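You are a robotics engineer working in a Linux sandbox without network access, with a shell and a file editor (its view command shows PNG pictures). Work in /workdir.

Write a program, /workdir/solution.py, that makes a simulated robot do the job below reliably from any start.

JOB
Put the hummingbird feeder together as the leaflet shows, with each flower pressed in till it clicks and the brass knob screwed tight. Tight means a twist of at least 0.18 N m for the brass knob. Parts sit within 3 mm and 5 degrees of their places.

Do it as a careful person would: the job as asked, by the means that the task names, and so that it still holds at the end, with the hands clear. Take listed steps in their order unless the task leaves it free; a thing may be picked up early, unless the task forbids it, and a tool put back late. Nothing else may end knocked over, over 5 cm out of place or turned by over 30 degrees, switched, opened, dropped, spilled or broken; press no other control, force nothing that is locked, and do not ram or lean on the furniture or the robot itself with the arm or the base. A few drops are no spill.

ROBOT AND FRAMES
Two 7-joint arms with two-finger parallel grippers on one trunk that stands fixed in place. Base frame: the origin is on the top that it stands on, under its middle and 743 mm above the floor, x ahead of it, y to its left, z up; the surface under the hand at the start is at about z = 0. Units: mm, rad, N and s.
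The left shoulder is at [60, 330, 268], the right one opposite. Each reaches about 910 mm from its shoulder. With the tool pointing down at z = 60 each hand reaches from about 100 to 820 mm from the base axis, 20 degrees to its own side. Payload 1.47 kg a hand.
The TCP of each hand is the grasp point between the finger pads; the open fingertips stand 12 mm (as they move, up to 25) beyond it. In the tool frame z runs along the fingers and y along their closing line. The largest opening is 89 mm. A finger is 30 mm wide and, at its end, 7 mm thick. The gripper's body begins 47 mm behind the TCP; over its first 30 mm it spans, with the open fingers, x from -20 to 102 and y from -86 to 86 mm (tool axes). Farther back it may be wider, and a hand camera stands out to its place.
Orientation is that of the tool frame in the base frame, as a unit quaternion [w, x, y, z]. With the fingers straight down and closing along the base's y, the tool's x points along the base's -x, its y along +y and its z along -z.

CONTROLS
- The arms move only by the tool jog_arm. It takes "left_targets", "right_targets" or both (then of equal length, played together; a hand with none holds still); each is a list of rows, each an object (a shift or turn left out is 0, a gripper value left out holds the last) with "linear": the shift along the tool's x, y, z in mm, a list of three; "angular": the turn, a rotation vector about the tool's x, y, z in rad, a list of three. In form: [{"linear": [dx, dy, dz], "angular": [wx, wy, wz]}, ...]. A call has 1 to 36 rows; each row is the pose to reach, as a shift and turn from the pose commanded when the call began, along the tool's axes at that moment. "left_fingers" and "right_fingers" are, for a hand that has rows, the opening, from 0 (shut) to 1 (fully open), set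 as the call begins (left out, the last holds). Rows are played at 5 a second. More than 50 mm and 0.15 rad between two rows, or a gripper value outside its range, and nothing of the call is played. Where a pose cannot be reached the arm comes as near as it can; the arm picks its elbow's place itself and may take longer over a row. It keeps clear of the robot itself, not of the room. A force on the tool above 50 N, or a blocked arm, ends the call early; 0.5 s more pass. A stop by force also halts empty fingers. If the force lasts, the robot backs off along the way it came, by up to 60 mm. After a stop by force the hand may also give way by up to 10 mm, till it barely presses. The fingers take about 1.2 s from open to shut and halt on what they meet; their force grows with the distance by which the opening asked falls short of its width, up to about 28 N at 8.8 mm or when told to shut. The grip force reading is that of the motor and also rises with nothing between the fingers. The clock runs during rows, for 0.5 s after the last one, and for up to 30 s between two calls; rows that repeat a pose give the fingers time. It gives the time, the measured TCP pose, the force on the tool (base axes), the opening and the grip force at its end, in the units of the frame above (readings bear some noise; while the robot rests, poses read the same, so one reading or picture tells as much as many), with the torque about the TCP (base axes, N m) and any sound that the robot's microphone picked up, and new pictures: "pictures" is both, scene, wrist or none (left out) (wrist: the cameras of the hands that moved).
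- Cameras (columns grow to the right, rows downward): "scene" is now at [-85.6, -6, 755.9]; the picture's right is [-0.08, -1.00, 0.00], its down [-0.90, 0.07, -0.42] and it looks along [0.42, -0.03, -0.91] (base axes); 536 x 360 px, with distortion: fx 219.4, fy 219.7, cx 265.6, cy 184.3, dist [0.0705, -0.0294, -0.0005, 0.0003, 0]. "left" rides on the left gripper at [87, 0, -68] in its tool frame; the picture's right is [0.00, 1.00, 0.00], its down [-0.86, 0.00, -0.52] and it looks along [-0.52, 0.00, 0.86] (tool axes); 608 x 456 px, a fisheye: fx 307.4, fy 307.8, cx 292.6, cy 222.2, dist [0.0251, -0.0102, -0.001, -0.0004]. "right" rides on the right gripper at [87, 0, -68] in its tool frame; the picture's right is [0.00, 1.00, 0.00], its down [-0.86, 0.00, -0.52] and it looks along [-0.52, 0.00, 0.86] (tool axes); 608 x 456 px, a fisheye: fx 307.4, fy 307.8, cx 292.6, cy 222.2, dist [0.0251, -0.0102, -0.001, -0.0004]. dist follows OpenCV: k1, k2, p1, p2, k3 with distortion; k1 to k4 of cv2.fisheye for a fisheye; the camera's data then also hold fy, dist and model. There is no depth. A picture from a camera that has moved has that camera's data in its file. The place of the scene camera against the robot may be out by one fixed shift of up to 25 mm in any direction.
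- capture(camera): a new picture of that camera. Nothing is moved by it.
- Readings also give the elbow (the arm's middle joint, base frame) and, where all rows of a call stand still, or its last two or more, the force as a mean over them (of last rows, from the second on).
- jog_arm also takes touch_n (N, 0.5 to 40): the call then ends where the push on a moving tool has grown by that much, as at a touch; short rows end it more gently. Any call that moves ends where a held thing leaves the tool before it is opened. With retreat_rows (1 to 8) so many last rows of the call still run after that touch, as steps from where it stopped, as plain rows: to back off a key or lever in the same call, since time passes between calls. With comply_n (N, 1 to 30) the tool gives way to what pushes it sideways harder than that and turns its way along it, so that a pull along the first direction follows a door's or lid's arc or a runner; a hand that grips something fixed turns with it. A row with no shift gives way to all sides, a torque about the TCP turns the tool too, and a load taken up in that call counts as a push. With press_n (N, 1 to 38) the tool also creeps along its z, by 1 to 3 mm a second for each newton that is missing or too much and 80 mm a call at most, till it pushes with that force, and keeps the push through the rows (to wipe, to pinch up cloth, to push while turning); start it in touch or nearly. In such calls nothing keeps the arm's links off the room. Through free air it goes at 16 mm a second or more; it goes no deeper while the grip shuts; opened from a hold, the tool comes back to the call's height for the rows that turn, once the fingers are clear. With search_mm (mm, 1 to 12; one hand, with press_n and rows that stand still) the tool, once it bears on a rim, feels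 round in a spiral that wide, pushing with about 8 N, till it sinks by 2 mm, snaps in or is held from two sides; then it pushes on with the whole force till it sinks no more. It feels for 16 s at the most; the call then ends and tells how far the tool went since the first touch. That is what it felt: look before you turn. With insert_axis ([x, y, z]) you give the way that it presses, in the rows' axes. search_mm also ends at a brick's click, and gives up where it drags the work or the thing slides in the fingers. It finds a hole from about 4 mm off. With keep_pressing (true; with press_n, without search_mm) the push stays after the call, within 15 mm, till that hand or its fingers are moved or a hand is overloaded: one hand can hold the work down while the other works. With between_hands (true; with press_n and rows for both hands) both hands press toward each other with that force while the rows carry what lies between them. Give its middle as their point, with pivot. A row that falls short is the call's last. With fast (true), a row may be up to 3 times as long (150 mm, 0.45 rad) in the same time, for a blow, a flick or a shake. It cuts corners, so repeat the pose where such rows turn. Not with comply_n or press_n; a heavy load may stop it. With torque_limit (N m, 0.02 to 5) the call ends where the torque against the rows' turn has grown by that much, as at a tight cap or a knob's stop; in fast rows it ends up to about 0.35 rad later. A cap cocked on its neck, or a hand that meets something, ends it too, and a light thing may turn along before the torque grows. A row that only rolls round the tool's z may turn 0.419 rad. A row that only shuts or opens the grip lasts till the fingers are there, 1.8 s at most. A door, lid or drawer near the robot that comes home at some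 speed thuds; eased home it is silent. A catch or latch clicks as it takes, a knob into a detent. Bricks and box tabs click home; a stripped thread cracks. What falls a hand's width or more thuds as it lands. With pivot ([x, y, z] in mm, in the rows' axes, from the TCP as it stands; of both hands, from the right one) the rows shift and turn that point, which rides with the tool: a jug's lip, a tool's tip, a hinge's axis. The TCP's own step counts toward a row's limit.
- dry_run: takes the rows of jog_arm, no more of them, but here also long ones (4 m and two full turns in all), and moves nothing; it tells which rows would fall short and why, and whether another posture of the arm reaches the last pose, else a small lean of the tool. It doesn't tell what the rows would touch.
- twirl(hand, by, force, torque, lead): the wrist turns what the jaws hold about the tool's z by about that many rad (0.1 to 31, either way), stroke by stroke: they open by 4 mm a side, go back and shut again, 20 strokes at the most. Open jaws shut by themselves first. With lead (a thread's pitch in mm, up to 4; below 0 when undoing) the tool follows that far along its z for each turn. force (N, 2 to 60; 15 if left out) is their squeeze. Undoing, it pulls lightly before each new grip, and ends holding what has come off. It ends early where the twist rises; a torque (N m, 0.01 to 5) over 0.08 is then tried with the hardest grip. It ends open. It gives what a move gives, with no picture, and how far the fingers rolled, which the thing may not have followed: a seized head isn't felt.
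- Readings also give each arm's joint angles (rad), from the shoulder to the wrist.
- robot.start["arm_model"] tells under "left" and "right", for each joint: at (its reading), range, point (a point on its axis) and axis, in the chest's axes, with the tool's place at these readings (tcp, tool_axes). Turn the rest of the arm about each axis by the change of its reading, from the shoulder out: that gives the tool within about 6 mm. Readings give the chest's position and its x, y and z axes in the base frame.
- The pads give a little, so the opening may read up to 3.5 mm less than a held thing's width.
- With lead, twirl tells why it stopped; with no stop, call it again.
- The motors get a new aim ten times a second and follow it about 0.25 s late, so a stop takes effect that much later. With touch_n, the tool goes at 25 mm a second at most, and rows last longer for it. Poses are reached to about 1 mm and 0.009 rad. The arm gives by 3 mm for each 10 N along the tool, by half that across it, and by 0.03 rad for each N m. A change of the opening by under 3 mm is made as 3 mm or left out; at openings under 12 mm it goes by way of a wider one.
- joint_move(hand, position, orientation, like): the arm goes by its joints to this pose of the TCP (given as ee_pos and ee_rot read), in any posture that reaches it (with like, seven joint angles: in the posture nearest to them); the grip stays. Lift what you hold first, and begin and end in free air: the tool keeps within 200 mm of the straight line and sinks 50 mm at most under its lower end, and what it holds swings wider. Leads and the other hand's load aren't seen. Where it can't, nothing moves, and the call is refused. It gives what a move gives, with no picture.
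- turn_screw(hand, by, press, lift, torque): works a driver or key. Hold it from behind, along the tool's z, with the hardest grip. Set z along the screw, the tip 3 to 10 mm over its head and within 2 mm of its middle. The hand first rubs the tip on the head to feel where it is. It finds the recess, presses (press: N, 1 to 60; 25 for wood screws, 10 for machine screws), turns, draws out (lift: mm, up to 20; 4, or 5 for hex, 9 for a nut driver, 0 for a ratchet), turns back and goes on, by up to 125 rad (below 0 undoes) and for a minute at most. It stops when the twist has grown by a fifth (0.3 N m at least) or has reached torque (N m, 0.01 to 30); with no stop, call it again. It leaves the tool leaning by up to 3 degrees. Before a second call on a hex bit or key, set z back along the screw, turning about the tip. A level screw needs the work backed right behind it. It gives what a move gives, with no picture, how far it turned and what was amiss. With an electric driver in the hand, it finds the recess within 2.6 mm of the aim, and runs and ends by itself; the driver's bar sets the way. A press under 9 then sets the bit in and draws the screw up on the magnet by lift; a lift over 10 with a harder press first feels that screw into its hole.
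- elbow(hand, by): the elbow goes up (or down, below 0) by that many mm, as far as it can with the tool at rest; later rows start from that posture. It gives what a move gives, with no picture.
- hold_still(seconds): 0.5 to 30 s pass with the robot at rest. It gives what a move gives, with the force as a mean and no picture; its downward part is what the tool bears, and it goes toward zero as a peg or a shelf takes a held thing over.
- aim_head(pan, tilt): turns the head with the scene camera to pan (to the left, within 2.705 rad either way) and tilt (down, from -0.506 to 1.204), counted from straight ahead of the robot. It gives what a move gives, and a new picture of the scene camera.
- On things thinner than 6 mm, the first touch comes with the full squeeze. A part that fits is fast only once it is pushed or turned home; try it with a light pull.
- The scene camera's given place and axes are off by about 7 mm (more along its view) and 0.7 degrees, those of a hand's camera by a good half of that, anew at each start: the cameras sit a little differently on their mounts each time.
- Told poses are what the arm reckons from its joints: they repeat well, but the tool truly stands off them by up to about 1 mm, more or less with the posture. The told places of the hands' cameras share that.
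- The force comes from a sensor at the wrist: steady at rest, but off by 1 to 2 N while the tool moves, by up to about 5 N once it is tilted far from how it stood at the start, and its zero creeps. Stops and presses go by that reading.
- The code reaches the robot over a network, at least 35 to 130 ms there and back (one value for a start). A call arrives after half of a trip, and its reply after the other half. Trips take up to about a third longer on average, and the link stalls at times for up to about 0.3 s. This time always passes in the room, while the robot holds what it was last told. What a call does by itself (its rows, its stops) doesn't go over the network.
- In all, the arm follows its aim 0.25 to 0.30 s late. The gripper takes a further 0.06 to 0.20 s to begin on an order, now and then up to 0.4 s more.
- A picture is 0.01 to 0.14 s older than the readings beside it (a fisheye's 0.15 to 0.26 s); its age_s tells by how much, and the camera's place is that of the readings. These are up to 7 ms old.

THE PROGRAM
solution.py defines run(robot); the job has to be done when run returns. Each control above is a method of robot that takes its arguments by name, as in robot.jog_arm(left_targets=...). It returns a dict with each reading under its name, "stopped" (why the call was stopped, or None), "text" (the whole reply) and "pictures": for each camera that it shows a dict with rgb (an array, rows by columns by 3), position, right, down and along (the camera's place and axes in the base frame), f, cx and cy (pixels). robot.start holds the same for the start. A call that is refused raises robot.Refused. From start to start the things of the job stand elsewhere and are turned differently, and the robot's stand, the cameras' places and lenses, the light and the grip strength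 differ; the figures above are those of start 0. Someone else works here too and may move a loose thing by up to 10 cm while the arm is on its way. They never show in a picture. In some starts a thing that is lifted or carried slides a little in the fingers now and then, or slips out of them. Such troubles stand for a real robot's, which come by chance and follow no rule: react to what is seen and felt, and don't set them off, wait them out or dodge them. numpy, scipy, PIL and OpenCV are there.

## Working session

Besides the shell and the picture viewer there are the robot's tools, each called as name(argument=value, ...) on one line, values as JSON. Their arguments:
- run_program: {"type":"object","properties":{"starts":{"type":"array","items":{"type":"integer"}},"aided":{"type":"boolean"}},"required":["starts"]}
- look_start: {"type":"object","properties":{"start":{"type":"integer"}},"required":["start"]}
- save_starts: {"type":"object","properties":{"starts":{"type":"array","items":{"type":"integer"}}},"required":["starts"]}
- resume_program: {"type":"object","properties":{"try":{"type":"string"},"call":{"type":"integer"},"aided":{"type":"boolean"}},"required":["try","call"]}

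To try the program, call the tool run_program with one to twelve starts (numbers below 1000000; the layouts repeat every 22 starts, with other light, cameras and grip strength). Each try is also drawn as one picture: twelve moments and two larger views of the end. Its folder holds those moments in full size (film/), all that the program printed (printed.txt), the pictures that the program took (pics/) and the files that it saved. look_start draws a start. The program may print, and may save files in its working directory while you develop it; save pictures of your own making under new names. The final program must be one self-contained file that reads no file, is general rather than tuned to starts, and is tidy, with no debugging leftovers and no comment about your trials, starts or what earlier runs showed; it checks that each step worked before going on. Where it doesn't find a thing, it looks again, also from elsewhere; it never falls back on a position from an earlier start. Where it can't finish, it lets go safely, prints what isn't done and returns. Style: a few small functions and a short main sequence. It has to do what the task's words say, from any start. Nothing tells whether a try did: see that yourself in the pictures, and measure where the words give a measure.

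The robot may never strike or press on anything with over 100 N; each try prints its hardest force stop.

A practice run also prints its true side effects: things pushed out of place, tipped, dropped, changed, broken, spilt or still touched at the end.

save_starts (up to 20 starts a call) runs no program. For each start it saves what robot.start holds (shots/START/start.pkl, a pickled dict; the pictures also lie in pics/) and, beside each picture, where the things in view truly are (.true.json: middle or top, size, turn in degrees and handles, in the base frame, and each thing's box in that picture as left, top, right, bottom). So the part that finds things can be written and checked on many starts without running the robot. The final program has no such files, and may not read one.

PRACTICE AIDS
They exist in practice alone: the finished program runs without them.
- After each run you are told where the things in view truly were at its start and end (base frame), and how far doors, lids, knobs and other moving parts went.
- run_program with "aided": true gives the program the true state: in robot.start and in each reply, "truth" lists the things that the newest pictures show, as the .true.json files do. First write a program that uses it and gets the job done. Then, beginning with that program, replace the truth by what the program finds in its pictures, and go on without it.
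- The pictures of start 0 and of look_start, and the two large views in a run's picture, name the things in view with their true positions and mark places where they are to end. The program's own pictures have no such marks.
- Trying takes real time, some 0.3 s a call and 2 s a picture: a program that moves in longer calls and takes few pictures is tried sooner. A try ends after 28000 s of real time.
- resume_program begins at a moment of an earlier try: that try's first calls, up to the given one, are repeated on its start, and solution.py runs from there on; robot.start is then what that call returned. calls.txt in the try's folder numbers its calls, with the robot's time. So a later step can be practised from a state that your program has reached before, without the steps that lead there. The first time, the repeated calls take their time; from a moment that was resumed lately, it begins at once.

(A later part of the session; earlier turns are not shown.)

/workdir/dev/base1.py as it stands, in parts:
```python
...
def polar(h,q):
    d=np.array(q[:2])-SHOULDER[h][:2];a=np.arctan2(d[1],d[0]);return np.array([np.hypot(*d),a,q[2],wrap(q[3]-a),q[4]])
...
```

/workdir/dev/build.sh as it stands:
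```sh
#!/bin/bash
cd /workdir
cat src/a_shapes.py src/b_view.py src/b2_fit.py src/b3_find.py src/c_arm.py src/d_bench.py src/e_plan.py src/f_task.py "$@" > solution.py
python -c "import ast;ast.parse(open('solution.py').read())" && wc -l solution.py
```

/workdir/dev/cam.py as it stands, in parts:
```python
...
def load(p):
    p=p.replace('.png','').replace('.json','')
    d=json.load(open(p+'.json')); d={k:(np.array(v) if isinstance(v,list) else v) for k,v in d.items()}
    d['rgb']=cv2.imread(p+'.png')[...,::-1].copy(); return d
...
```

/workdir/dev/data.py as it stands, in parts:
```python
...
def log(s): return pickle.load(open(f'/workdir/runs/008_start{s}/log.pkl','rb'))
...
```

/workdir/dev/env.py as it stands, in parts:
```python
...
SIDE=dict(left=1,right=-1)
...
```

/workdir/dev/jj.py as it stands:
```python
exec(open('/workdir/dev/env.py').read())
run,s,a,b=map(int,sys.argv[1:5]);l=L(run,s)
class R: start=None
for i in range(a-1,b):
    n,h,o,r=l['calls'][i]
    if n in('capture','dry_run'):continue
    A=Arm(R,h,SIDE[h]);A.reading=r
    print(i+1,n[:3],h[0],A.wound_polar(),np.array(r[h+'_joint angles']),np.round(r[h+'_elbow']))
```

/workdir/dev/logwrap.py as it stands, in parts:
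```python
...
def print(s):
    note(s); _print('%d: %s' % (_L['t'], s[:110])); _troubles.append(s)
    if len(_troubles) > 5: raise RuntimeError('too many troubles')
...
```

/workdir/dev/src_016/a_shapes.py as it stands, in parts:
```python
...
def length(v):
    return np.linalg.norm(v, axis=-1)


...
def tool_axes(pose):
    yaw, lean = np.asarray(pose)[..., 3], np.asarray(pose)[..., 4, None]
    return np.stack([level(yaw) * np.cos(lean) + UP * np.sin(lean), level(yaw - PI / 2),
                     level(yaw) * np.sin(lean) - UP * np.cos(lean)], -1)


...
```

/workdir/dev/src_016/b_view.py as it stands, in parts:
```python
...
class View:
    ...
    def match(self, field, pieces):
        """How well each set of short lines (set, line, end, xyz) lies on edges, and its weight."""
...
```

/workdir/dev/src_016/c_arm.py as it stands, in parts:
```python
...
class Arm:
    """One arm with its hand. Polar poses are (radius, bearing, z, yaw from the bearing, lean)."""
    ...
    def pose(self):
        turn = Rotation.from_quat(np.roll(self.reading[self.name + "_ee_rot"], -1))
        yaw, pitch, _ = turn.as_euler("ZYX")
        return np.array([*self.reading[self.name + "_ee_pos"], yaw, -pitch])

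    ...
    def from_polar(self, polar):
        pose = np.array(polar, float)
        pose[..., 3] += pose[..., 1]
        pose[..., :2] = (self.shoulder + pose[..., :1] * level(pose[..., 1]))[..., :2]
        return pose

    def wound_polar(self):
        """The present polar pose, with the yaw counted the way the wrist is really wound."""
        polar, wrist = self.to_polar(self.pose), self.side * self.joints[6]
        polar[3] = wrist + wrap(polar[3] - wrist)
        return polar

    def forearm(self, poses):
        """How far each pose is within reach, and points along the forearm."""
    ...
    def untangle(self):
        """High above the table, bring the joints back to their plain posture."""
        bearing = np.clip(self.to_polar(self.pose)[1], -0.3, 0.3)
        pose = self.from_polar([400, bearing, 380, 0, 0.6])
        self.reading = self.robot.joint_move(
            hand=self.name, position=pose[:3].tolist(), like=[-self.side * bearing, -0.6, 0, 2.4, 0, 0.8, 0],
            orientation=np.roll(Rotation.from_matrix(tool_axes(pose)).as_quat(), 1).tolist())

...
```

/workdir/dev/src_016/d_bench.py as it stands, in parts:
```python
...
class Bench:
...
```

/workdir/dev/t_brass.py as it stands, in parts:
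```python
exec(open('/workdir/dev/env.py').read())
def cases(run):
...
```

```bash
cd /workdir && export OMP_NUM_THREADS=1 && python dev/jj.py 16 45 230 246; python - <<'E'
import pickle,glob,numpy as np
np.set_printoptions(precision=2,suppress=True,linewidth=150)
l=pickle.load(open('/workdir/runs/016_start45/log.pkl','rb'))
for i in (237,238,239,240): print([x for x in l['calls'][i][3]['text'].splitlines() if 'allow' in x or not x.startswith(('left','right','chest','head'))])
for f in sorted(glob.glob('/workdir/runs/01[356]_*/log.pkl')):
    C=pickle.load(open(f,'rb'))['calls'];I=[i for i,c in enumerate(C) if c[0]=='twirl']
    if not I:continue
    h=C[I[0]][1];p=C[I[0]][3][h+'_ee_pos']
    print(f[14:25],h[0],'r%.0f'%np.hypot(p[0]-60,p[1]-330*(1 if h=='left' else -1)),np.array(C[I[0]-1][3][h+'_joint angles']),np.array(C[I[-1]][3][h+'_joint angles']),[C[i][3][h+'_width'] for i in I])
E
```

```text
230 jog r [346.03  -1.32  28.8   -0.     0.  ] [-0.59  0.05 -0.72  2.7   0.07  0.41 -0.04] [  85. -388.  559.]
231 jog r [306.52  -0.97 229.5    0.07  -0.  ] [-0.49 -0.63 -0.41  2.55 -0.25  1.19  0.16] [ -67. -286.  534.]
232 elb r [306.76  -0.97 229.4    0.07  -0.  ] [-0.66 -0.59 -0.27  2.55 -0.16  1.18  0.08] [ -45. -267.  539.]
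233 jog r [227.3   -0.28 212.5    0.21   0.  ] [-0.24 -0.91 -0.03  2.79 -0.03  1.26 -0.18] [-134. -284.  489.]
235 jog r [241.22  -0.07 212.4    0.    -0.  ] [-0.16 -0.84  0.08  2.76  0.07  1.23 -0.07] [-120. -296.  502.]
236 jog r [239.53  -0.07 208.9    0.     0.  ] [-0.16 -0.85  0.09  2.77  0.06  1.22 -0.06] [-123. -296.  501.]
237 jog r [239.52  -0.07 196.8    0.     0.  ] [-0.16 -0.84  0.08  2.81  0.07  1.18 -0.07] [-121. -297.  502.]
238 jog r [238.24  -0.07 190.1    0.     0.01] [-0.16 -0.85  0.08  2.83  0.07  1.15 -0.07] [-123. -297.  500.]
239 twi r [239.93  -0.07 189.5   -3.83   0.01] [-1.13 -1.26  0.82  2.74  0.77  1.55  3.06] [-21. -72. 392.]
240 twi r [240.47  -0.06 189.7   -3.49   0.  ] [-1.6  -1.8   0.87  2.67  1.02  2.08  2.35] [110. -38. 236.]
241 twi r [240.05  -0.07 189.9   -3.48   0.01] [-1.61 -1.79  0.87  2.67  1.01  2.08  2.35] [110. -38. 236.]
242 twi r [240.05  -0.07 189.9   -3.48   0.01] [-1.61 -1.79  0.87  2.67  1.01  2.08  2.35] [110. -38. 236.]
243 twi r [240.05  -0.07 189.9   -3.48   0.01] [-1.61 -1.79  0.87  2.67  1.01  2.08  2.35] [110. -38. 236.]
244 jog r [240.05  -0.07 189.8   -3.48   0.01] [-1.58 -1.77  0.87  2.68  1.    2.05  2.37] [104. -37. 243.]
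245 jog r [240.04  -0.07 216.4   -3.49   0.01] [-1.61 -1.71  0.81  2.62  0.93  2.06  2.36] [110. -37. 264.]
246 jog r [239.94  -0.07 232.7   -3.48   0.  ] [-1.63 -1.67  0.76  2.58  0.89  2.06  2.35] [113. -37. 277.]
['clock: 417.1', "right joints allow a turn about the tool's z of: [4.189, -4.189]", 'the right tool went since the first touch: [-1.3, -0.3, -6.6]', 'stopped in row 2 (right hand): it sank and bears again, or is held from two sides; the commanded pose is now the measured one']
['clock: 488.8', 'fingers rolled: 10.123', 'strokes: 4']
['clock: 527.1', 'stops so far: 1', "stopped: the arm was blocked (arm near the robot's body); the commanded pose is now the measured one", 'fingers rolled: 2.985', 'strokes: 2']
['clock: 530.1', 'stops so far: 1', 'fingers rolled: 0.0', 'strokes: 0', 'stopped: the wrist has no room to roll']
013_start25 l r533 [ 0.73  0.29  0.63  1.84 -0.19  1.07 -0.11] [ 0.92  0.26  0.41  1.87 -0.13  1.02  1.45] [45.6, 44.4, 44.4, 44.4, 44.4]
013_start27 l r615 [ 0.44  0.56  0.32  1.41 -0.18  1.21  0.1 ] [ 0.44  0.54  0.3   1.46 -0.16  1.15 -0.43] [44.4, 44.4, 44.4]
013_start31 r r259 [-0.16 -0.81  0.42  2.76  0.33  1.17 -0.3 ] [ 0.14 -0.74  0.17  2.79  0.12  1.09  0.55] [44.9, 44.5, 44.5]
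013_start34 r r532 [ 0.97  0.29 -0.63  1.85  0.19  1.06 -0.13] [ 0.2   0.26  0.22  1.86 -0.07  1.04 -0.53] [44.4, 44.4, 44.4]
013_start35 r r186 [-0.2  -1.1   0.14  2.92  0.13  1.33 -0.09] [ 0.13 -1.12 -0.16  2.95 -0.14  1.32 -0.29] [44.4, 44.4, 44.4]
013_start37 r r299 [-0.09 -0.58  0.28  2.66  0.18  1.05 -0.15] [-0.13 -0.58  0.32  2.67  0.21  1.03  0.47] [45.6, 44.5, 44.5]
013_start38 r r216 [ 0.89 -0.95 -0.01  2.87 -0.01  1.22  0.01] [ 0.85 -0.94  0.01  2.9   0.02  1.19 -0.59] [44.5, 44.2, 44.2]
013_start41 r r283 [ 0.11 -0.66  0.33  2.7   0.23  1.09 -0.2 ] [ 0.24 -0.64  0.22  2.73  0.14  1.04  0.49] [44.4, 44.4, 44.4]
015_start15 r r299 [-0.17 -0.6   0.36  2.67  0.23  1.04 -0.12] [ 0.04 -0.55  0.16  2.68  0.1   1.01  0.58] [44.4, 44.4, 44.4]
015_start20 l r619 [ 0.89  0.57 -0.37  1.41  0.21  1.2  -0.12] [ 0.56  0.54  0.07  1.43 -0.04  1.16  0.65] [44.9, 45.6, 44.4]
015_start24 r r203 [ 0.29 -1.03  0.2   2.89  0.17  1.28 -0.16] [ 0.59 -1.04 -0.08  2.93 -0.07  1.24 -0.55] [44.5, 44.5, 44.5]
015_start26 r r553 [ 0.29  0.31  0.17  1.76 -0.06  1.07  0.04] [ 0.22  0.33  0.25  1.77 -0.09  1.06 -0.38] [45.0, 44.3, 44.3]
015_start33 r r197 [-0.03 -1.06  0.12  2.91  0.11  1.29 -0.11] [ 0.28 -1.06 -0.15  2.93 -0.14  1.27 -0.41] [44.5, 44.5, 44.5]
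015_start34 r r531 [ 0.27  0.24  0.15  1.85 -0.04  1.05  0.03] [ 0.17  0.24  0.26  1.88 -0.08  1.01 -0.55] [44.4, 44.4, 44.4]
015_start36 l r182 [ 0.4  -1.16 -0.06  2.94 -0.06  1.36  0.07] [ 0.04 -1.19  0.24  2.96  0.23  1.36  0.35] [44.4, 44.4, 44.4]
015_start38 r r216 [ 0.48 -1.02  0.35  2.87  0.31  1.27 -0.3 ] [ 0.86 -0.94  0.02  2.89  0.01  1.19 -0.64] [44.5, 44.2, 44.2]
015_start39 r r178 [ 0.02 -1.17  0.15  2.94  0.15  1.37 -0.14] [ 0.37 -1.19 -0.13  2.98 -0.13  1.35 -0.44] [44.5, 44.5, 44.5]
015_start42 l r620 [ 0.45  0.56  0.23  1.4  -0.13  1.21  0.08] [ 0.56  0.54  0.07  1.43 -0.04  1.16  0.73] [44.3, 44.3, 44.3]
016_start34 r r531 [ 0.81  0.24 -0.44  1.89  0.12  1.02 -0.09] [ 1.1   0.32 -0.76  1.87  0.25  1.04  2.14] [45.6, 44.4, 44.4]
016_start43 r r571 [ 0.23  0.37  0.11  1.67 -0.04  1.1   0.02] [ 0.14  0.38  0.22  1.69 -0.09  1.08 -0.49] [44.5, 44.5, 44.5]
016_start44 r r251 [ 0.86 -0.82  0.31  2.79  0.25  1.15 -0.23] [ 0.34 -1.04  0.76  2.76  0.65  1.33  2.07] [45.1, 45.1, 45.5]
016_start45 r r240 [-0.16 -0.85  0.08  2.83  0.07  1.15 -0.07] [-1.61 -1.79  0.87  2.67  1.01  2.08  2.35] [88.4, 88.4, 29.9, 29.9, 29.9]
016_start47 l r532 [ 0.78  0.29  0.59  1.84 -0.18  1.07 -0.12] [ 1.05  0.26  0.27  1.86 -0.07  1.03  2.74] [44.7, 45.6, 44.7]
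016_start48 r r553 [ 0.1   0.32  0.38  1.76 -0.13  1.08  0.09] [ 0.21  0.31  0.26  1.78 -0.1   1.04 -0.38] [44.4, 44.4, 44.4]
016_start49 l r614 [ 0.37  0.54  0.4   1.46 -0.22  1.18  0.13] [ 0.43  0.52  0.31  1.5  -0.15  1.12 -0.43] [44.4, 44.4, 44.4]
016_start50 r r265 [ 0.19 -0.72  0.17  2.76  0.12  1.1  -0.11] [ 0.2  -0.69  0.15  2.76  0.12  1.09  0.43] [44.5, 44.5, 44.5]
016_start51 r r301 [ 0.24 -0.55  0.02  2.65  0.02  1.03 -0.02] [ 0.07 -0.56  0.19  2.68  0.11  1.02  0.61] [45.2, 45.2, 45.6]
016_start52 r r252 [ 0.01 -0.8   0.27  2.78  0.21  1.14 -0.19] [ 0.13 -0.77  0.16  2.81  0.13  1.09  0.58] [45.1, 45.1, 45.1]
016_start53 r r259 [-0.07 -0.79  0.34  2.77  0.27  1.14 -0.24] [-0.28 -0.85  0.55  2.77  0.43  1.17  2.13] [44.5, 44.5, 44.5]
```

View /workdir/runs/016_start45/film.png

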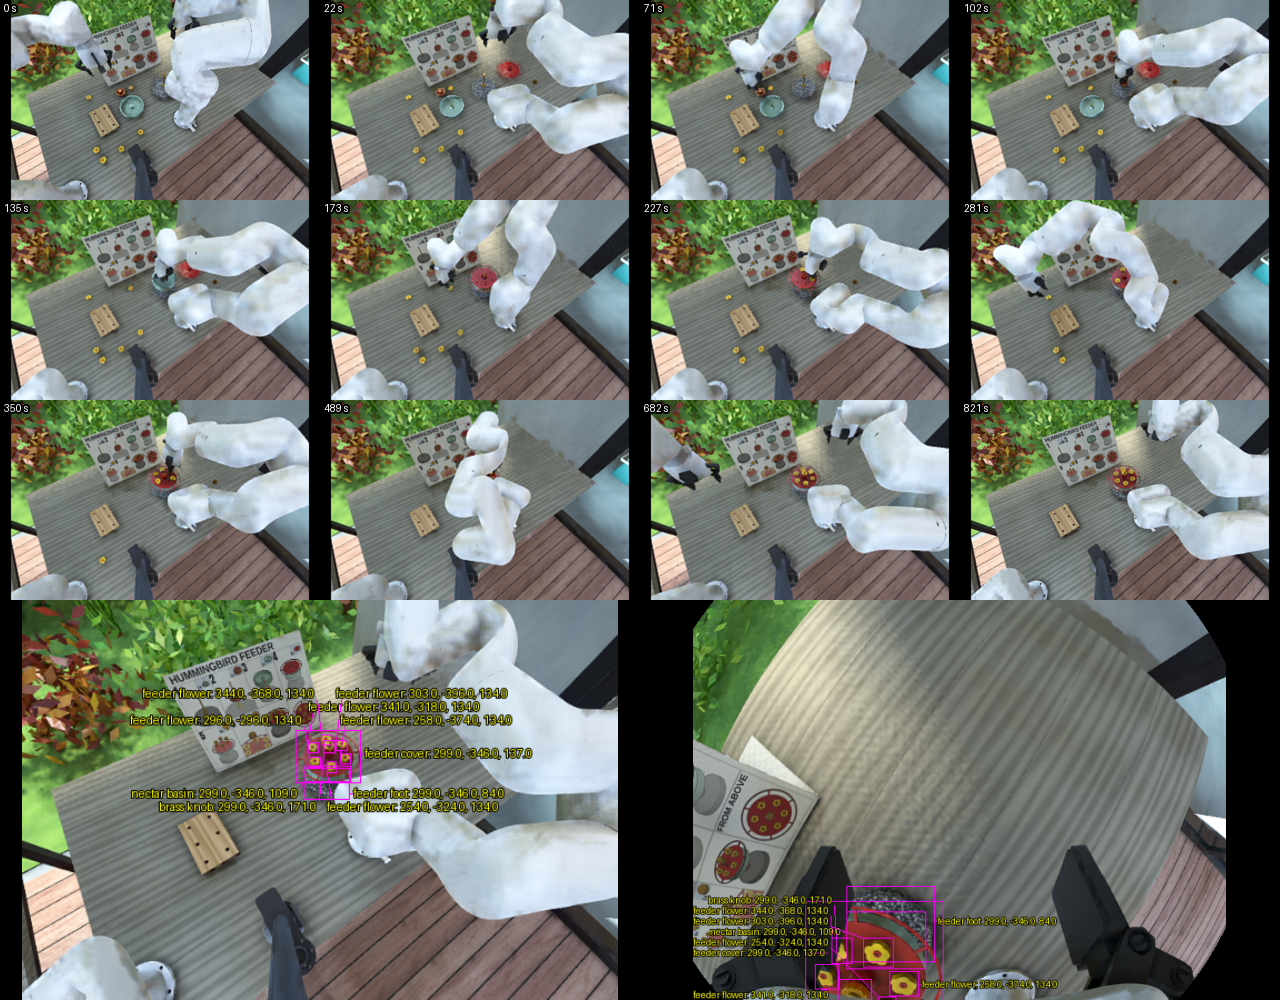

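```bash
cd /workdir && export OMP_NUM_THREADS=1 && W=200 dev/tr 16 48 "blocked" 1 6 0; grep -h SURVEY runs/016_start48/dev.txt | cut -c1-110 | sed -n 4p;  W=160 dev/tr 16 49 "did not get" 1 6 0; W=160 dev/tr 16 52 "did not get" 1 8 0; W=160 dev/tr 16 52 "did not get" 2 8 0;
```

```text
== 48
#373 l 13 touch_n=4 [447.4 -92.2 27.5] F [-0.8 -0.5 3.8] w 40.4 
#374 l 1 fingers=0.0 [447.4 -93.1 27.5] F [-0.6 -0.4 4.2] w 28.8 
#374 TOOK flower off [-8.08 0. 10.87]
#375 l 12 [258.8 105.3 230.9] w 28.8 
#376 elbow {'hand': 'left', 'by': 13.59936518541349} [226.9, 415.1, 500.1] [205.0, 411.9, 515.0] None
#377 l 12 [334.9 -13.9 99.1] F [-0.2 0.2 2.7] w 28.8 the left forearm leant on something, up to 46 N | hardest press of base, trunk or arm so far: 43 N | STOP11 the arm was blocked (forearm on 
#377 A step failed: STOP11 the arm was blocked (forearm on something outside); 
 549.1 #333 SURVEY Leaflet(foot=array([595.25, 189.24,   0.  ]), facing=np.float64(4.68885298038469)) [array([
== 49
#252 r 1 fingers=0.0 [358.3 -144.5 30.6] w 28.8 
#252 TOOK flower off [0.86 0. 18.47]
#253 r 11 [404.6 -106.1 229.8] w 28.8 
#254 elbow {'hand': 'right', 'by': 65.91949619293484} [117.1, -152.1, 499.0] [147.8, -250.1, 540.9] None
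#255 r 10 [462.4 -59. 229.3] w 28.8 
#256 elbow {'hand': 'right', 'by': 135.9308736947379} [239.0, -136.9, 406.1] [239.0, -136.9, 406.1] None
#256 A step failed: the right hand did not get where it was sent.
== 52
#35 r 2 [111.6 -193.7 99.3] w 32.4 
#36 r 13 touch_n=4 [107.4 -204.7 51.7] w 32.4 
#37 r 1 fingers=0.0 [107.4 -204.7 51.5] w 21.3 
#37 TOOK ant moat off [3.77 0. 21.23]
#38 r 11 [220.4 63.7 161.3] F [0.3 1. -0.3] w 21.3 
#39 elbow {'hand': 'right', 'by': 138.81966052614393} [317.9, -323.9, 416.1] [170.0, -290.0, 541.1] None
#40 r 11 [237.4 97.6 160.1] w 21.3 
#41 elbow {'hand': 'right', 'by': 112.33657977072306} [306.0, -297.2, 432.2] [300.0, -297.0, 441.8] None
#41 A step failed: the right hand did not get where it was sent.
== 52
#85 r 2 [117.7 -198.5 99.8] w 32.7 
#86 r 13 touch_n=4 [108.8 -206.3 50.5] w 32.7 
#87 r 1 fingers=0.0 [108.7 -206.3 50.6] w 21.9 
#87 TOOK ant moat off [3.22 0. 20.43]
#88 r 11 [220.7 64.4 160.8] w 21.9 
#89 elbow {'hand': 'right', 'by': 17.223732146159364} [178.9, -301.8, 539.1] [169.9, -297.9, 543.1] None
#90 r 11 [244.9 109.7 160.] w 21.9 
#91 elbow {'hand': 'right', 'by': 109.67347161253639} [305.9, -297.0, 432.2] [303.0, -297.2, 436.9] None
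#91 A step failed: the right hand did not get where it was sent.
```

```bash
cd /workdir && export OMP_NUM_THREADS=1 && cat > dev/tx.py <<'E'
import pickle,sys
run,s=map(int,sys.argv[1:3]);l=pickle.load(open('/workdir/runs/%03d_start%d/log.pkl'%(run,s),'rb'))
for i in map(int,sys.argv[3:]): print(i,[x[:230] for x in l['calls'][i-1][3]['text'].splitlines() if 'approached' in x or 'short' in x or not x.startswith(('left','right','chest','head','clock'))])
E
grep -h "PLAN" runs/016_start48/dev.txt | awk '$1>540 && $1<625' | cut -c1-230;python dev/jj.py 16 48 372 377; echo; grep -h "PLAN" runs/016_start49/dev.txt | awk '$1>500 && $1<545' | cut -c1-230; python dev/jj.py 16 49 252 256; python dev/tx.py 16 49 255; echo; grep -h "PLAN ant" runs/016_start52/dev.txt | cut -c1-230; python dev/jj.py 16 52 37 41; python dev/tx.py 16 52 38 40 90; grep -n "fit foot" runs/016_start52/dev.txt | head -3 | cut -c1-150
```

```text
 566.7 #355 PLAN flower [451.52 -92.24  21.     0.23   0.     0.87] right [453.91   0.55  38.23  -0.38   0.72] off [-8.   0.  15.9] -> [409.21   0.79  38.23   0.     0.72] RELAY
 586.2 #363 PLAN flower [451.71 -94.77  14.84   5.75   1.01  -0.13] left [573.32  -0.83  27.36   0.29   1.  ] off [-8.    0.   10.71] -> [461.49  -0.9   27.36   0.     1.  ] RELAY
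372 jog l [533.21  -0.85  54.3    0.28   1.  ] [ 1.44  0.7  -0.39  2.5   0.4  -0.91  0.28] [110. 108. 460.]
373 jog l [573.    -0.83  27.5    0.25   1.  ] [ 1.35  0.84 -0.38  2.33  0.34 -0.88  0.3 ] [133.  90. 428.]
374 jog l [573.67  -0.83  27.5    0.25   1.  ] [ 1.36  0.84 -0.38  2.33  0.34 -0.87  0.3 ] [132.  90. 428.]
375 jog l [300.02  -0.85 230.9    0.15   0.2 ] [-0.71  0.76  2.15  2.34  2.33 -1.23 -2.03] [227. 415. 500.]
376 elb l [300.2   -0.85 230.8    0.15   0.2 ] [-0.78  0.68  2.16  2.33  2.4  -1.17 -2.11] [205. 412. 515.]
377 jog l [440.27  -0.9   99.1   -0.02   0.87] [-0.3   1.16  1.44  2.77  0.68 -1.28 -1.27] [335. 362. 378.]

 521.0 #245 PLAN flower [ 363.54 -137.76   14.84    3.98    1.01    0.57] right [349.9    0.56  30.67   0.29   0.5 ] off [ 1.    0.   18.59] -> [606.6    0.53 158.19   1.24  -0.51] 
252 jog r [351.27   0.56  30.6    0.25   0.5 ] [ 2.47 -0.25 -2.03  3.01  0.03 -0.44 -0.47] [ 163. -352.  547.]
253 jog r [410.95   0.58 229.8    0.59   0.11] [ 1.54  0.65 -1.49  1.81 -2.36 -1.3   1.84] [ 117. -152.  499.]
254 elb r [410.9    0.58 230.     0.59   0.12] [ 0.96  0.25 -0.52  1.75 -2.92 -1.09  2.34] [ 148. -250.  541.]
255 jog r [485.15   0.59 229.3    1.02  -0.36] [ 0.94  0.94 -0.62  0.82 -2.97 -1.66  2.03] [ 239. -137.  406.]
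256 elb r [485.01   0.59 229.6    1.02  -0.36] [ 0.94  0.94 -0.62  0.82 -2.97 -1.66  2.03] [ 239. -137.  406.]
255 ['right hand out of reach, approached as far as the arm can: row 6 (row 6: joint 6 at its end (1 is at the shoulder); short by 11.0 mm and 0.105 rad)']

  47.4 #31 PLAN ant moat [ 108.39 -207.11   30.      0.17    0.      0.02] right [133.35   1.2   51.17   0.    -0.25] off [ 4.    0.   20.83] -> [663.79   1.17  51.17  -1.    -0.25] RELAY
 145.5 #80 PLAN ant moat [ 108.99 -207.85   30.      0.1     0.     -0.1 ] right [132.73   1.18  51.17  -0.5   -0.25] off [ 4.    0.   20.83] -> [663.79   1.17  51.17  -1.    -0.25] RELAY
 276.4 #134 PLAN ant moat [ 109.35 -207.78   30.      0.09    0.     -0.15] left [538.54  -1.48  52.25   2.5   -0.45] off [ 8.    0.   20.85] -> [266.63  -0.19  52.25   0.    -0.45] RELAY
 308.4 #150 PLAN ant moat [320. 280.  30.  -0.   0.   0.] right [663.1    1.17  48.24   0.     0.  ] off [ 0.    0.   18.24] -> [252.96   0.29 106.24   0.     0.  ] 
37 jog r [133.97   1.21  51.5   -0.01  -0.25] [ 2.09 -1.43 -1.29  3.08 -1.1   1.62  0.83] [ 248. -554.  323.]
38 jog r [425.12   1.18 161.3   -0.54  -0.25] [ 2.96 -1.06 -1.46  2.04 -0.83  1.52  1.18] [ 318. -324.  416.]
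39 elb r [425.23   1.18 160.9   -0.54  -0.25] [ 3.05 -0.32 -1.84  2.1  -0.18  1.18  0.67] [ 170. -290.  541.]
40 jog r [462.94   1.18 160.1   -0.67  -0.25] [ 3.06 -0.97 -1.58  1.91 -0.77  1.46  1.22] [ 306. -297.  432.]
41 elb r [462.63   1.18 159.6   -0.67  -0.25] [ 3.06 -0.93 -1.61  1.92 -0.73  1.43  1.2 ] [ 300. -297.  442.]
38 []
40 ['right hand out of reach, approached as far as the arm can: row 2 (row 2: joint 1 at its end (1 is at the shoulder); short by 25.0 mm and 0.087 rad)']
90 ['right hand out of reach, approached as far as the arm can: row 2 (row 2: joint 1 at its end (1 is at the shoulder); short by 11.0 mm and 0.017 rad)']
20:  47.4 #29   fit foot [ 302.41 -257.4     0.      0.05    0.     -0.03] 0.33 v [9, 7, 8] TRUE [301.0, -256.0, 84.0] tilt 0 yaw -93.0
21:  47.4 #29   fit foot [ 302.1  -257.32    0.     -0.05    0.     -0.04] 0.34 v [9, 7, 8] TRUE [301.0, -256.0, 84.0] tilt 0 yaw -93.0
83: 145.5 #78   fit foot [ 302.01 -256.31    0.     -0.23    0.     -0.  ] 0.28 v [18, 20, 17] TRUE [301.0, -256.0, 84.0] tilt 0 yaw -93.0
```

```bash
cd /workdir && cat /tmp/drop.log | tail -3; cat > dev/drop_sum.py <<'E'
import pickle,numpy as np,collections,sys
O=[o for a in sys.argv[1:] for o in pickle.load(open('/tmp/drop%s.pkl'%a,'rb'))]
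print(len(O),collections.Counter((o['res'],round(np.degrees(o['pose'][4]))) for o in O),'max t',max(o['t'] for o in O))
for o in sorted(O,key=lambda o:o['feeder']):
    if o['res']=='none':print(o['s'],o['pose'][:2].round(),round(np.degrees(o['pose'][4])),' '.join('%s%.0f'%(k,o[k]) for k,m in(('feeder',220),('leaf',120),('mast',80),('sh',190),('wall',100),('near',35)) if o[k]<m))
E
python dev/drop_sum.py a; grep -h "PLAN\|failed\|TOOK" runs/016_start32/dev.txt | awk '$1>520' | sed -E 's/ +/ /g' | cut -c1-175
```

```text
378 Counter({('direct', 58): 171, ('relay', 180): 120, ('relay', 58): 53, ('rough', 180): 22, ('rough', 58): 9, ('none', 58): 2, ('none', 180): 1}) max t 21.275697469711304
7 [ 254. -266.] 58 feeder97
0 [ 79. -25.] 58 feeder99 mast35
19 [ 222. -245.] 180 feeder99 sh183
 527.8 #271 PLAN flower [452.53 221.56 3.2 -0.02 3.14 0.04] left [406.65 -0.27 31.1 0. 0. ] off [ 0. 0. 19.] -> [445.11 -0.67 31.1 0. 0. ] RELAY
 543.0 #277 TOOK flower off [ 0.42 0. 27.6 ]
 554.4 #284 PLAN flower [410. 55. 3.2 -0.67 3.14 0. ] left [445.65 -0.67 31.1 -0. 0. ] off [ 0. 0. 19.] -> [445.11 -0.67 31.1 0. 0. ] RELAY
 563.4 #289 TOOK flower off [-0.11 0. 27.8 ]
 579.2 #298 PLAN flower [410. 55. 3.2 -0.67 3.14 0. ] right [520.67 0.83 31.1 0. 0. ] off [ 0. 0. 19.] -> [520.31 0.83 31.1 0. 0. ] RELAY
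 592.6 #304 TOOK flower off [-0.52 0. 27.7 ]
 602.8 #311 PLAN flower [410. 55. 3.2 0.83 3.14 0. ] right [520.82 0.83 31.1 -0.5 0. ] off [ 0. 0. 19.] -> [520.31 0.83 31.1 0. 0. ] RELAY
 612.5 #316 TOOK flower off [-0.21 0. 27.8 ]
 628.1 #325 PLAN flower [410. 55. 3.2 0.83 3.14 0. ] left [445.03 -0.66 31.1 -0.5 0. ] off [ 0. 0. 19.] -> [445.11 -0.67 31.1 0. 0. ] RELAY
 641.3 #331 TOOK flower off [-0.41 0. 27.9 ]
 657.5 #340 PLAN flower [410. 55. 3.2 -0.67 3.14 0. ] right [520.67 0.83 31.1 0.63 0. ] off [ 0. 0. 19.] -> [520.31 0.83 31.1 0. 0. ] RELAY
 670.5 #346 TOOK flower off [-0.45 0. 28.2 ]
 687.1 #356 PLAN flower [410. 55. 3.2 0.83 3.14 0. ] left [445.03 -0.66 31.1 -1. 0. ] off [ 0. 0. 19.] -> [445.11 -0.67 31.1 0. 0. ] RELAY
 699.4 #362 TOOK flower off [-0.11 0. 27.6 ]
 717.8 #372 PLAN flower [410. 55. 3.2 -0.67 3.14 0. ] right [520.67 0.83 31.1 1.13 0. ] off [ 0. 0. 19.] -> [520.31 0.83 31.1 0. 0. ] RELAY
 729.9 #378 TOOK flower off [ 0.09 0. 27.7 ]
 742.7 #386 PLAN flower [410. 55. 3.2 0.83 3.14 0. ] right [525.52 0.83 31.76 -0. -0.25] off [ 0. 0. 19.] -> [525.01 0.83 31.76 0. -0.25] RELAY
 752.1 #391 TOOK flower off [ 1.23 0. 31.15]
 767.2 #401 PLAN flower [410. 55. 3.2 0.83 3.14 0. ] left [449.73 -0.66 31.76 -0. -0.25] off [ 0. 0. 19.] -> [449.81 -0.67 31.76 0. -0.25] RELAY
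 780.4 #407 TOOK flower off [ 1.5 0. 36.03]
 789.1 #414 PLAN flower [410. 55. 3.2 -0.67 3.14 0. ] left [440.95 -0.67 31.76 -0. 0.25] off [ 0. 0. 19.] -> [440.41 -0.67 31.76 0. 0.25] RELAY
 798.8 #419 TOOK flower off [-4.77 0. 30.78]
 813.1 #428 PLAN flower [410. 55. 3.2 -0.67 3.14 0. ] right [520.67 0.83 31.1 1.63 0. ] off [ 0. 0. 19.] -> [520.31 0.83 31.1 0. 0. ] RELAY
 825.9 #434 TOOK flower off [-0.04 0. 28.4 ]
 839.3 #442 PLAN flower [410. 55. 3.2 0.83 3.14 0. ] right [529.09 0.83 31.46 -0. -0.45] off [ 0. 0. 19.] -> [528.58 0.83 31.46 0. -0.45] RELAY
 848.9 #447 TOOK flower off [ 3.9 0. 29.09]
 858.4 #454 PLAN flower [410. 55. 3.2 0.83 3.14 0. ] right [524.95 0.84 31.76 0.5 -0.25] off [ 0. 0. 19.] -> [525.01 0.83 31.76 0. -0.25] RELAY
 868.2 #459 TOOK flower off [ 1.36 0. 31.75]
 883.4 #469 PLAN flower [410. 55. 3.2 0.83 3.14 0. ] left [449.15 -0.67 31.76 -0.5 -0.25] off [ 0. 0. 19.] -> [449.81 -0.67 31.76 0. -0.25] RELAY
 896.7 #475 TOOK flower off [ 2.77 0. 31.71]
 905.0 #481 PLAN flower [410. 55. 3.2 -0.67 3.14 0. ] left [441.53 -0.67 31.76 0.5 0.25] off [ 0. 0. 19.] -> [440.41 -0.67 31.76 0. 0.25] RELAY
 914.8 #486 TOOK flower off [-4.9 0. 30.46]
 917.8 #487 A step failed: the flower slipped out of the fingers.
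 974.0 #522 PLAN flower [417.37 54.34 14.84 0.48 1.01 -0.03] right [525.25 0.82 29.19 -0.34 0.25] off [-4. 0. 13.78] -> [520.72 0.83 29.19 0.5 0.25] RELAY
 993.4 #530 TOOK flower off [-3.71 0. 14.18]
 996.4 #531 A step failed: the flower slipped out of the fingers.
1038.8 #560 NO PLAN flower [350.35 -97.64 21. 0.07 0. 0.89]
1053.2 #563 PLAN flower [429.34 307.22 14.84 6.14 1.01 -0.01] left [379.84 -0.06 30.6 -0.08 -0.45] off [-2. 0. 18.47] -> [451.8 -0.98 158.19 -0.51 0.56] 
1067.3 #570 TOOK flower off [-1.95 0. 18.15]
1097.4 #587 NO PLAN flower [350.35 -97.64 21. 0.07 0. 0.89]
1097.4 #587 A step failed: no way to take the flower was found.
1143.0 #615 A step failed: no flower was found.
 print(f"A step failed: {trouble}.")
```

```bash
cd /workdir && grep -B2 "TOOK" runs/016_start32/dev.txt | awk '$1>520 && $1<920' | grep -v TOOK | sed -E 's/ +/ /g; s/stopped in.*/TOUCH/; s/^ ?[0-9.]+ //; s/\. (.) jog/\1/' | cut -c1-100 | paste - - | cut -c1-200 | sed -n '1p;8,17p'; W=150 dev/tr 16 44 "did not go" 1 24 0 | grep -v elbow
```

```text
#276 l 13 touch_n=4 [451.9 221.3 30.6] F [-0.7 -0.2 -0.2] w 41.2 	#277 l 1 fingers=0.0 [451.9 221.3 30.8] F [-0.7 -0.7 0.1] w 28.0 
#377 r 13 touch_n=4 [412.2 51.7 31. ] F [-0.2 -0.3 0.4] w 40.8 	#378 r 1 fingers=0.0 [412.2 53. 30.9] F [-0.3 -0.4 0.6] w 28.4 
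#390 r 13 touch_n=4 [414.4 60.9 31.2] F [ 0. -0.3 0.3] w 42.0 	#391 r 1 fingers=0.0 [414.9 61.6 33.7] F [-1.2 -1. 4.8] w 26.8 
#406 l 13 touch_n=4 [410.1 52.6 32.5] F [-0.8 -0.2 0.4] w 40.4 	#407 l 1 fingers=0.0 [411.8 50.4 38.5] F [-1.2 -1.2 11.5] w 17.2 
#418 l 13 touch_n=4 [404.4 59.2 31.8] F [-1. -0.5 0.1] w 40.4 	#419 l 1 fingers=0.0 [404.9 58.8 34.2] F [-1.8 0. 4.3] w 26.8 
#433 r 13 touch_n=4 [413.1 56.1 30.7] F [-0.3 -0.3 0.6] w 40.8 	#434 r 1 fingers=0.0 [413. 56.1 31.6] F [-0.3 -0.1 0.6] w 28.4 
#446 r 13 touch_n=4 [416.1 61.7 31. ] F [-0.3 -0.4 0.4] w 40.8 	#447 r 1 fingers=0.0 [416. 61.6 31.1] F [-0.4 -0.4 0.4] w 28.0 
#458 r 13 touch_n=4 [412. 59.9 32. ] F [-0.2 -0.2 0.5] w 40.8 	#459 r 1 fingers=0.0 [412.4 60.8 34.3] F [-0.6 -0.3 4.8] w 26.4 
#474 l 13 touch_n=4 [412.9 50. 32.3] F [-0.3 -0.5 0.1] w 40.4 	#475 l 1 fingers=0.0 [413.4 49.2 34.6] F [-1.2 -0.4 4.7] w 26.4 
#485 l 13 touch_n=4 [406.3 55.3 32.1] F [-0.4 -0.4 0.1] w 40.4 	#486 l 1 fingers=0.0 [406.3 54.8 33.9] F [-1.1 -0.2 3.6] w 27.2 
== 44
#205 INSTALLED flower
#206 r 8 [279.1 -324.7 275.3] w 88.9 
#207 r 8 [188.7 -509.3 305.6] w 88.9 
#210 PLAN flower [361.88 366.88 21. -0.18 0. -0.08] left [304.12 0.12 34.55 0. 0.] off [0. 0. 13.55] -> [417.78 -1.25 155.05 -0.75 0.] 
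#211 l 8 fingers=0.46 [361.5 366.8 104.9] w 40.9 
#212 fit flower [360.79 365.71 21. 0.11 0. 0.91] 0.71 v [40] TRUE [360.0, 365.0, 13.0] tilt 0 yaw -69.0
#212 fit flower [354.86 364.97 14.84 0.12 1.01 0.89] 0.58 v [40] TRUE [360.0, 365.0, 13.0] tilt 0 yaw -69.0
#213 l 2 [360.9 365.7 84.2] w 40.9 
#214 l 13 touch_n=4 [360.8 366.1 34.5] w 40.9 
#215 l 1 fingers=0.0 [360.8 366.1 34.5] w 28.0 
#215 TOOK flower off [-0.1 0. 13.5]
#216 l 10 [376.1 287.2 230.] w 28.0 
#217 l 10 [268.2 30.8 229.9] w 27.6 
#218 l 9 [113.8 -56.7 218.] w 27.6 
#219 fit cover [150.45 -94.67 144. -0.04 0. -0.12] 0.52 v [41] TRUE [150.0, -95.0, 137.0] tilt 0 yaw -27.0
#219 SEAT goal [192.16 -67.26 155. -2. 0.]
#220 l 4 [193.1 -67.7 218.] w 27.6 
#221 l 3 [191.3 -67. 175.4] w 27.6 
#222 l 14 touch_n=3 [191.9 -67.8 159.6] w 27.6 STOP11 touch 
#223 l 2 press_n=10 search_mm=4 [193.4 -74.1 158.6] F [12.9 5.2 7.1] w 27.6 went: [1.3, -5.4, -0.4]
#224 l 12 touch_n=10 [188.9 -71.4 166.8] w 27.6 STOP5 touch 
#225 l 1 fingers=0.42 [188.7 -71.4 166.8] w 37.1 
#226 l 3 [188.6 -71. 236.4] w 37.1 
#226 A step failed: the flower did not go into its seat.
```

```bash
cd /workdir && export OMP_NUM_THREADS=1 && cat > dev/posture.py <<'E'
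exec(open('/workdir/dev/env.py').read())
class R: start=None
n=0
for run in sys.argv[1:]:
  for f in sorted(glob.glob('/workdir/runs/%03d_*/log.pkl'%int(run))):
    C=pickle.load(open(f,'rb'))['calls'];was={};o=[]
    for i,(nm,h,op,r) in enumerate(C):
        if nm in('capture','dry_run'):continue
        A=Arm(R,h,SIDE[h]);A.reading=r;j=np.array(A.joints)
        stray=length(A.forearm(A.pose[None])[1][0,-1]-r[h+'_elbow'])
        st=('F' if abs(j[4])>1.6 else '')+('U' if abs(j[2])>2.2 else '')+('B' if abs(j[0])>2.7 else '')+('S' if stray>200 else '')
        if nm=='joint_move':o.append('JM%d'%(i+1))
        if set(st)-set(was.get(h,'')):o.append('%s%d%s(r%d z%d y%.1f l%.1f%s)'%(h[0],i+1,st,*A.wound_polar()[[0,2,3,4]],' s%d'%stray if stray>200 else ''))
        was[h]=st
    if o:print(f[15:25].replace('_start','/'),' '.join(o)[:330])
E
python dev/posture.py 15 16
```

```text
15/24 r313S(r202 z187 y-2.6 l-0.0 s212)
15/26 l16S(r219 z304 y-0.0 l0.3 s203) r192F(r620 z85 y-0.3 l0.7) l224S(r168 z110 y-0.6 l0.0 s222)
15/32 l253S(r220 z305 y0.0 l0.3 s262) l284S(r219 z304 y0.0 l0.3 s213) r298S(r221 z304 y0.0 l0.3 s220) l336S(r229 z304 y1.2 l0.5 s204) l339S(r219 z304 y0.0 l0.3 s223) r350S(r229 z304 y-1.2 l0.5 s212)
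15/33 l17S(r219 z305 y-0.0 l0.3 s201) r238S(r219 z305 y-0.0 l0.3 s215) l378F(r528 z30 y0.0 l0.5) l382F(r527 z30 y-0.0 l0.5) l394U(r352 z215 y-0.0 l0.4) l396US(r219 z305 y-0.0 l0.3 s220) l397UB(r220 z305 y-0.0 l0.3) JM414 l435F(r478 z82 y0.0 l0.7) JM446
15/34 l15S(r219 z305 y-0.0 l0.3 s200) l314F(r546 z84 y0.0 l0.7) l316FS(r299 z300 y0.0 l0.7 s201) l329FU(r562 z97 y0.1 l0.5) JM338 l350S(r220 z304 y-0.0 l0.3 s267) r366S(r219 z304 y-0.0 l0.3 s264) l375F(r547 z85 y-0.0 l0.7) l377FS(r299 z300 y0.0 l0.7 s201) l390FU(r563 z98 y-0.1 l0.5) l393U(r549 z85 y-0.0 l0.7) l395FS(r299 z301 y0.0 l0.
15/38 r26S(r229 z305 y-0.9 l0.5 s202) l103S(r220 z304 y-0.0 l0.3 s266) l148S(r219 z304 y-0.0 l0.3 s215) r451S(r215 z184 y-2.5 l0.0 s222)
15/39 l357S(r220 z304 y-0.0 l0.3 s250)
15/42 r2S(r373 z305 y3.1 l-0.0 s243) l19S(r220 z304 y0.0 l0.3 s209) l305F(r337 z30 y0.8 l0.7) l321S(r219 z305 y0.0 l0.3 s253) r349UB(r633 z221 y-0.0 l0.8) r351FUB(r633 z160 y-0.0 l0.8) r355B(r634 z175 y0.0 l0.8) r356FB(r635 z173 y0.0 l0.8) r361S(r398 z274 y0.0 l0.5 s210)
15/43 l106S(r219 z305 y-0.0 l0.3 s252) r122S(r220 z305 y0.0 l0.3 s257) l136S(r220 z306 y-0.0 l0.3 s212) r150S(r219 z304 y-0.0 l0.3 s226) l191S(r220 z305 y0.0 l0.3 s232) r202S(r230 z304 y-1.2 l0.5 s211)
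16/32 l174S(r219 z305 y0.0 l0.3 s253) l503S(r220 z304 y-0.0 l0.3 s216) l602S(r219 z305 y0.0 l0.3 s235) r613S(r229 z305 y-1.2 l0.5 s212)
16/34 r272S(r220 z304 y0.0 l0.3 s201)
16/44 l239S(r220 z304 y-0.0 l0.3 s277) r411S(r251 z185 y-3.9 l-0.0 s305)
16/45 r239S(r239 z189 y-3.8 l0.0 s287) l293S(r220 z304 y0.0 l0.3 s277) l326S(r220 z305 y-0.0 l0.3 s228) l383S(r229 z306 y1.2 l0.5 s207) l386S(r219 z305 y0.0 l0.3 s222)
16/47 l17S(r219 z305 y-0.0 l0.3 s210) l305S(r219 z305 y0.0 l0.3 s209)
16/48 l240S(r219 z305 y0.0 l0.3 s256) r256S(r219 z304 y0.0 l0.3 s270) l318S(r219 z304 y-0.0 l0.3 s236) r336S(r219 z305 y0.0 l0.3 s219) r356F(r412 z91 y-0.4 l0.7) JM359 l369S(r517 z65 y0.3 l1.0 s215) l375FS(r300 z230 y0.1 l0.2 s278) l379F(r360 z84 y0.3 l0.4) l393S(r379 z304 y-0.5 l0.4 s278) l427UBS(r299 z230 y0.2 l0.2 s304) l429FS(r461
16/49 r253FS(r410 z229 y0.6 l0.1 s216) r255FS(r485 z229 y1.0 l-0.4 s200) JM264 l280S(r219 z304 y-0.0 l0.3 s259) r319S(r300 z306 y-0.0 l0.3 s208)
16/50 l17S(r219 z305 y-0.0 l0.3 s204)
16/52 r27S(r230 z304 y-0.9 l0.5 s224) r36S(r133 z51 y-0.0 l-0.2 s322) r38BS(r425 z161 y-0.5 l-0.2 s270) r40BS(r462 z160 y-0.7 l-0.2 s234) r48S(r182 z227 y-0.0 l0.1 s235) r88B(r425 z160 y-0.8 l-0.2) r90BS(r476 z160 y-0.9 l-0.2 s230) r98S(r132 z120 y-0.5 l-0.2 s209) l114S(r219 z305 y0.0 l0.3 s257) l305S(r220 z305 y0.0 l0.3 s234) r441S(r
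```

```bash
cd /workdir
cat > dev/x_joint.py <<'E'


np.set_printoptions(precision=2, suppress=True, linewidth=200)
def run(robot):
    b = Bench(robot); L, R = b.arms
    def jm(arm, polar):
        pose = arm.from_polar(np.array(polar, float)); t = arm.reading['clock']
        try:
            arm.reading = robot.joint_move(hand=arm.name, position=pose[:3].tolist(), like=[-arm.side * polar[1], -0.3, 0, 2.3, 0, 1.0 - 2 * polar[4] * np.cos(polar[3]), arm.side * polar[3]],
                orientation=np.roll(Rotation.from_matrix(tool_axes(pose)).as_quat(), 1).tolist())
            print(arm.name[0], polar, '%.1fs' % (arm.reading['clock'] - t), 'err', np.round(length(arm.pose[:3] - pose[:3]), 1), np.array(arm.joints), 'stray %d' % length(arm.forearm(arm.pose[None])[1][0, -1] - arm.reading[arm.name + '_elbow']), arm.reading['stopped'] or '', [l for l in arm.reading['text'].splitlines() if not re.match(r'(left|right|chest|clock|head )', l)])
        except robot.Refused as e: print(arm.name[0], polar, 'REFUSED', e)
    for p in [(400,0,305,0,0),(220,.6,305,0,.3),(560,-.45,310,0,.6),(410,-1.1,305,.3,0),(410,-.9,105,1.5,0),(410,-.5,105,-1.5,0),(350,-.5,90,.3,.5),(410,-.5,230,.6,.1),(410,-.5,260,.6,.1),
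              (480,-.3,80,0,1.08),(300,-.3,230,0,.2),(330,-.3,80,2.5,1.08),(330,-.3,80,2,1.08),(330,-.3,80,1.5,1.08),(330,-.3,160,0,0),(330,-.3,40,0,0),(330,-.3,230,0,0),(133,-.8,120,0,-.25),(800,-.3,100,0,.5),(400,.5,305,0,0)]: jm(L, p)
    R.reading = L.reading
    for p in [(240,.6,305,0,0),(240,.6,120,0,0),(240,-.7,120,0,0),(240,-.7,305,0,0),(560,-.6,200,0,0),(560,0,200,0,0)]: jm(R, p)
E
dev/build.sh dev/x_joint.py
```

```text
1393 solution.py
```

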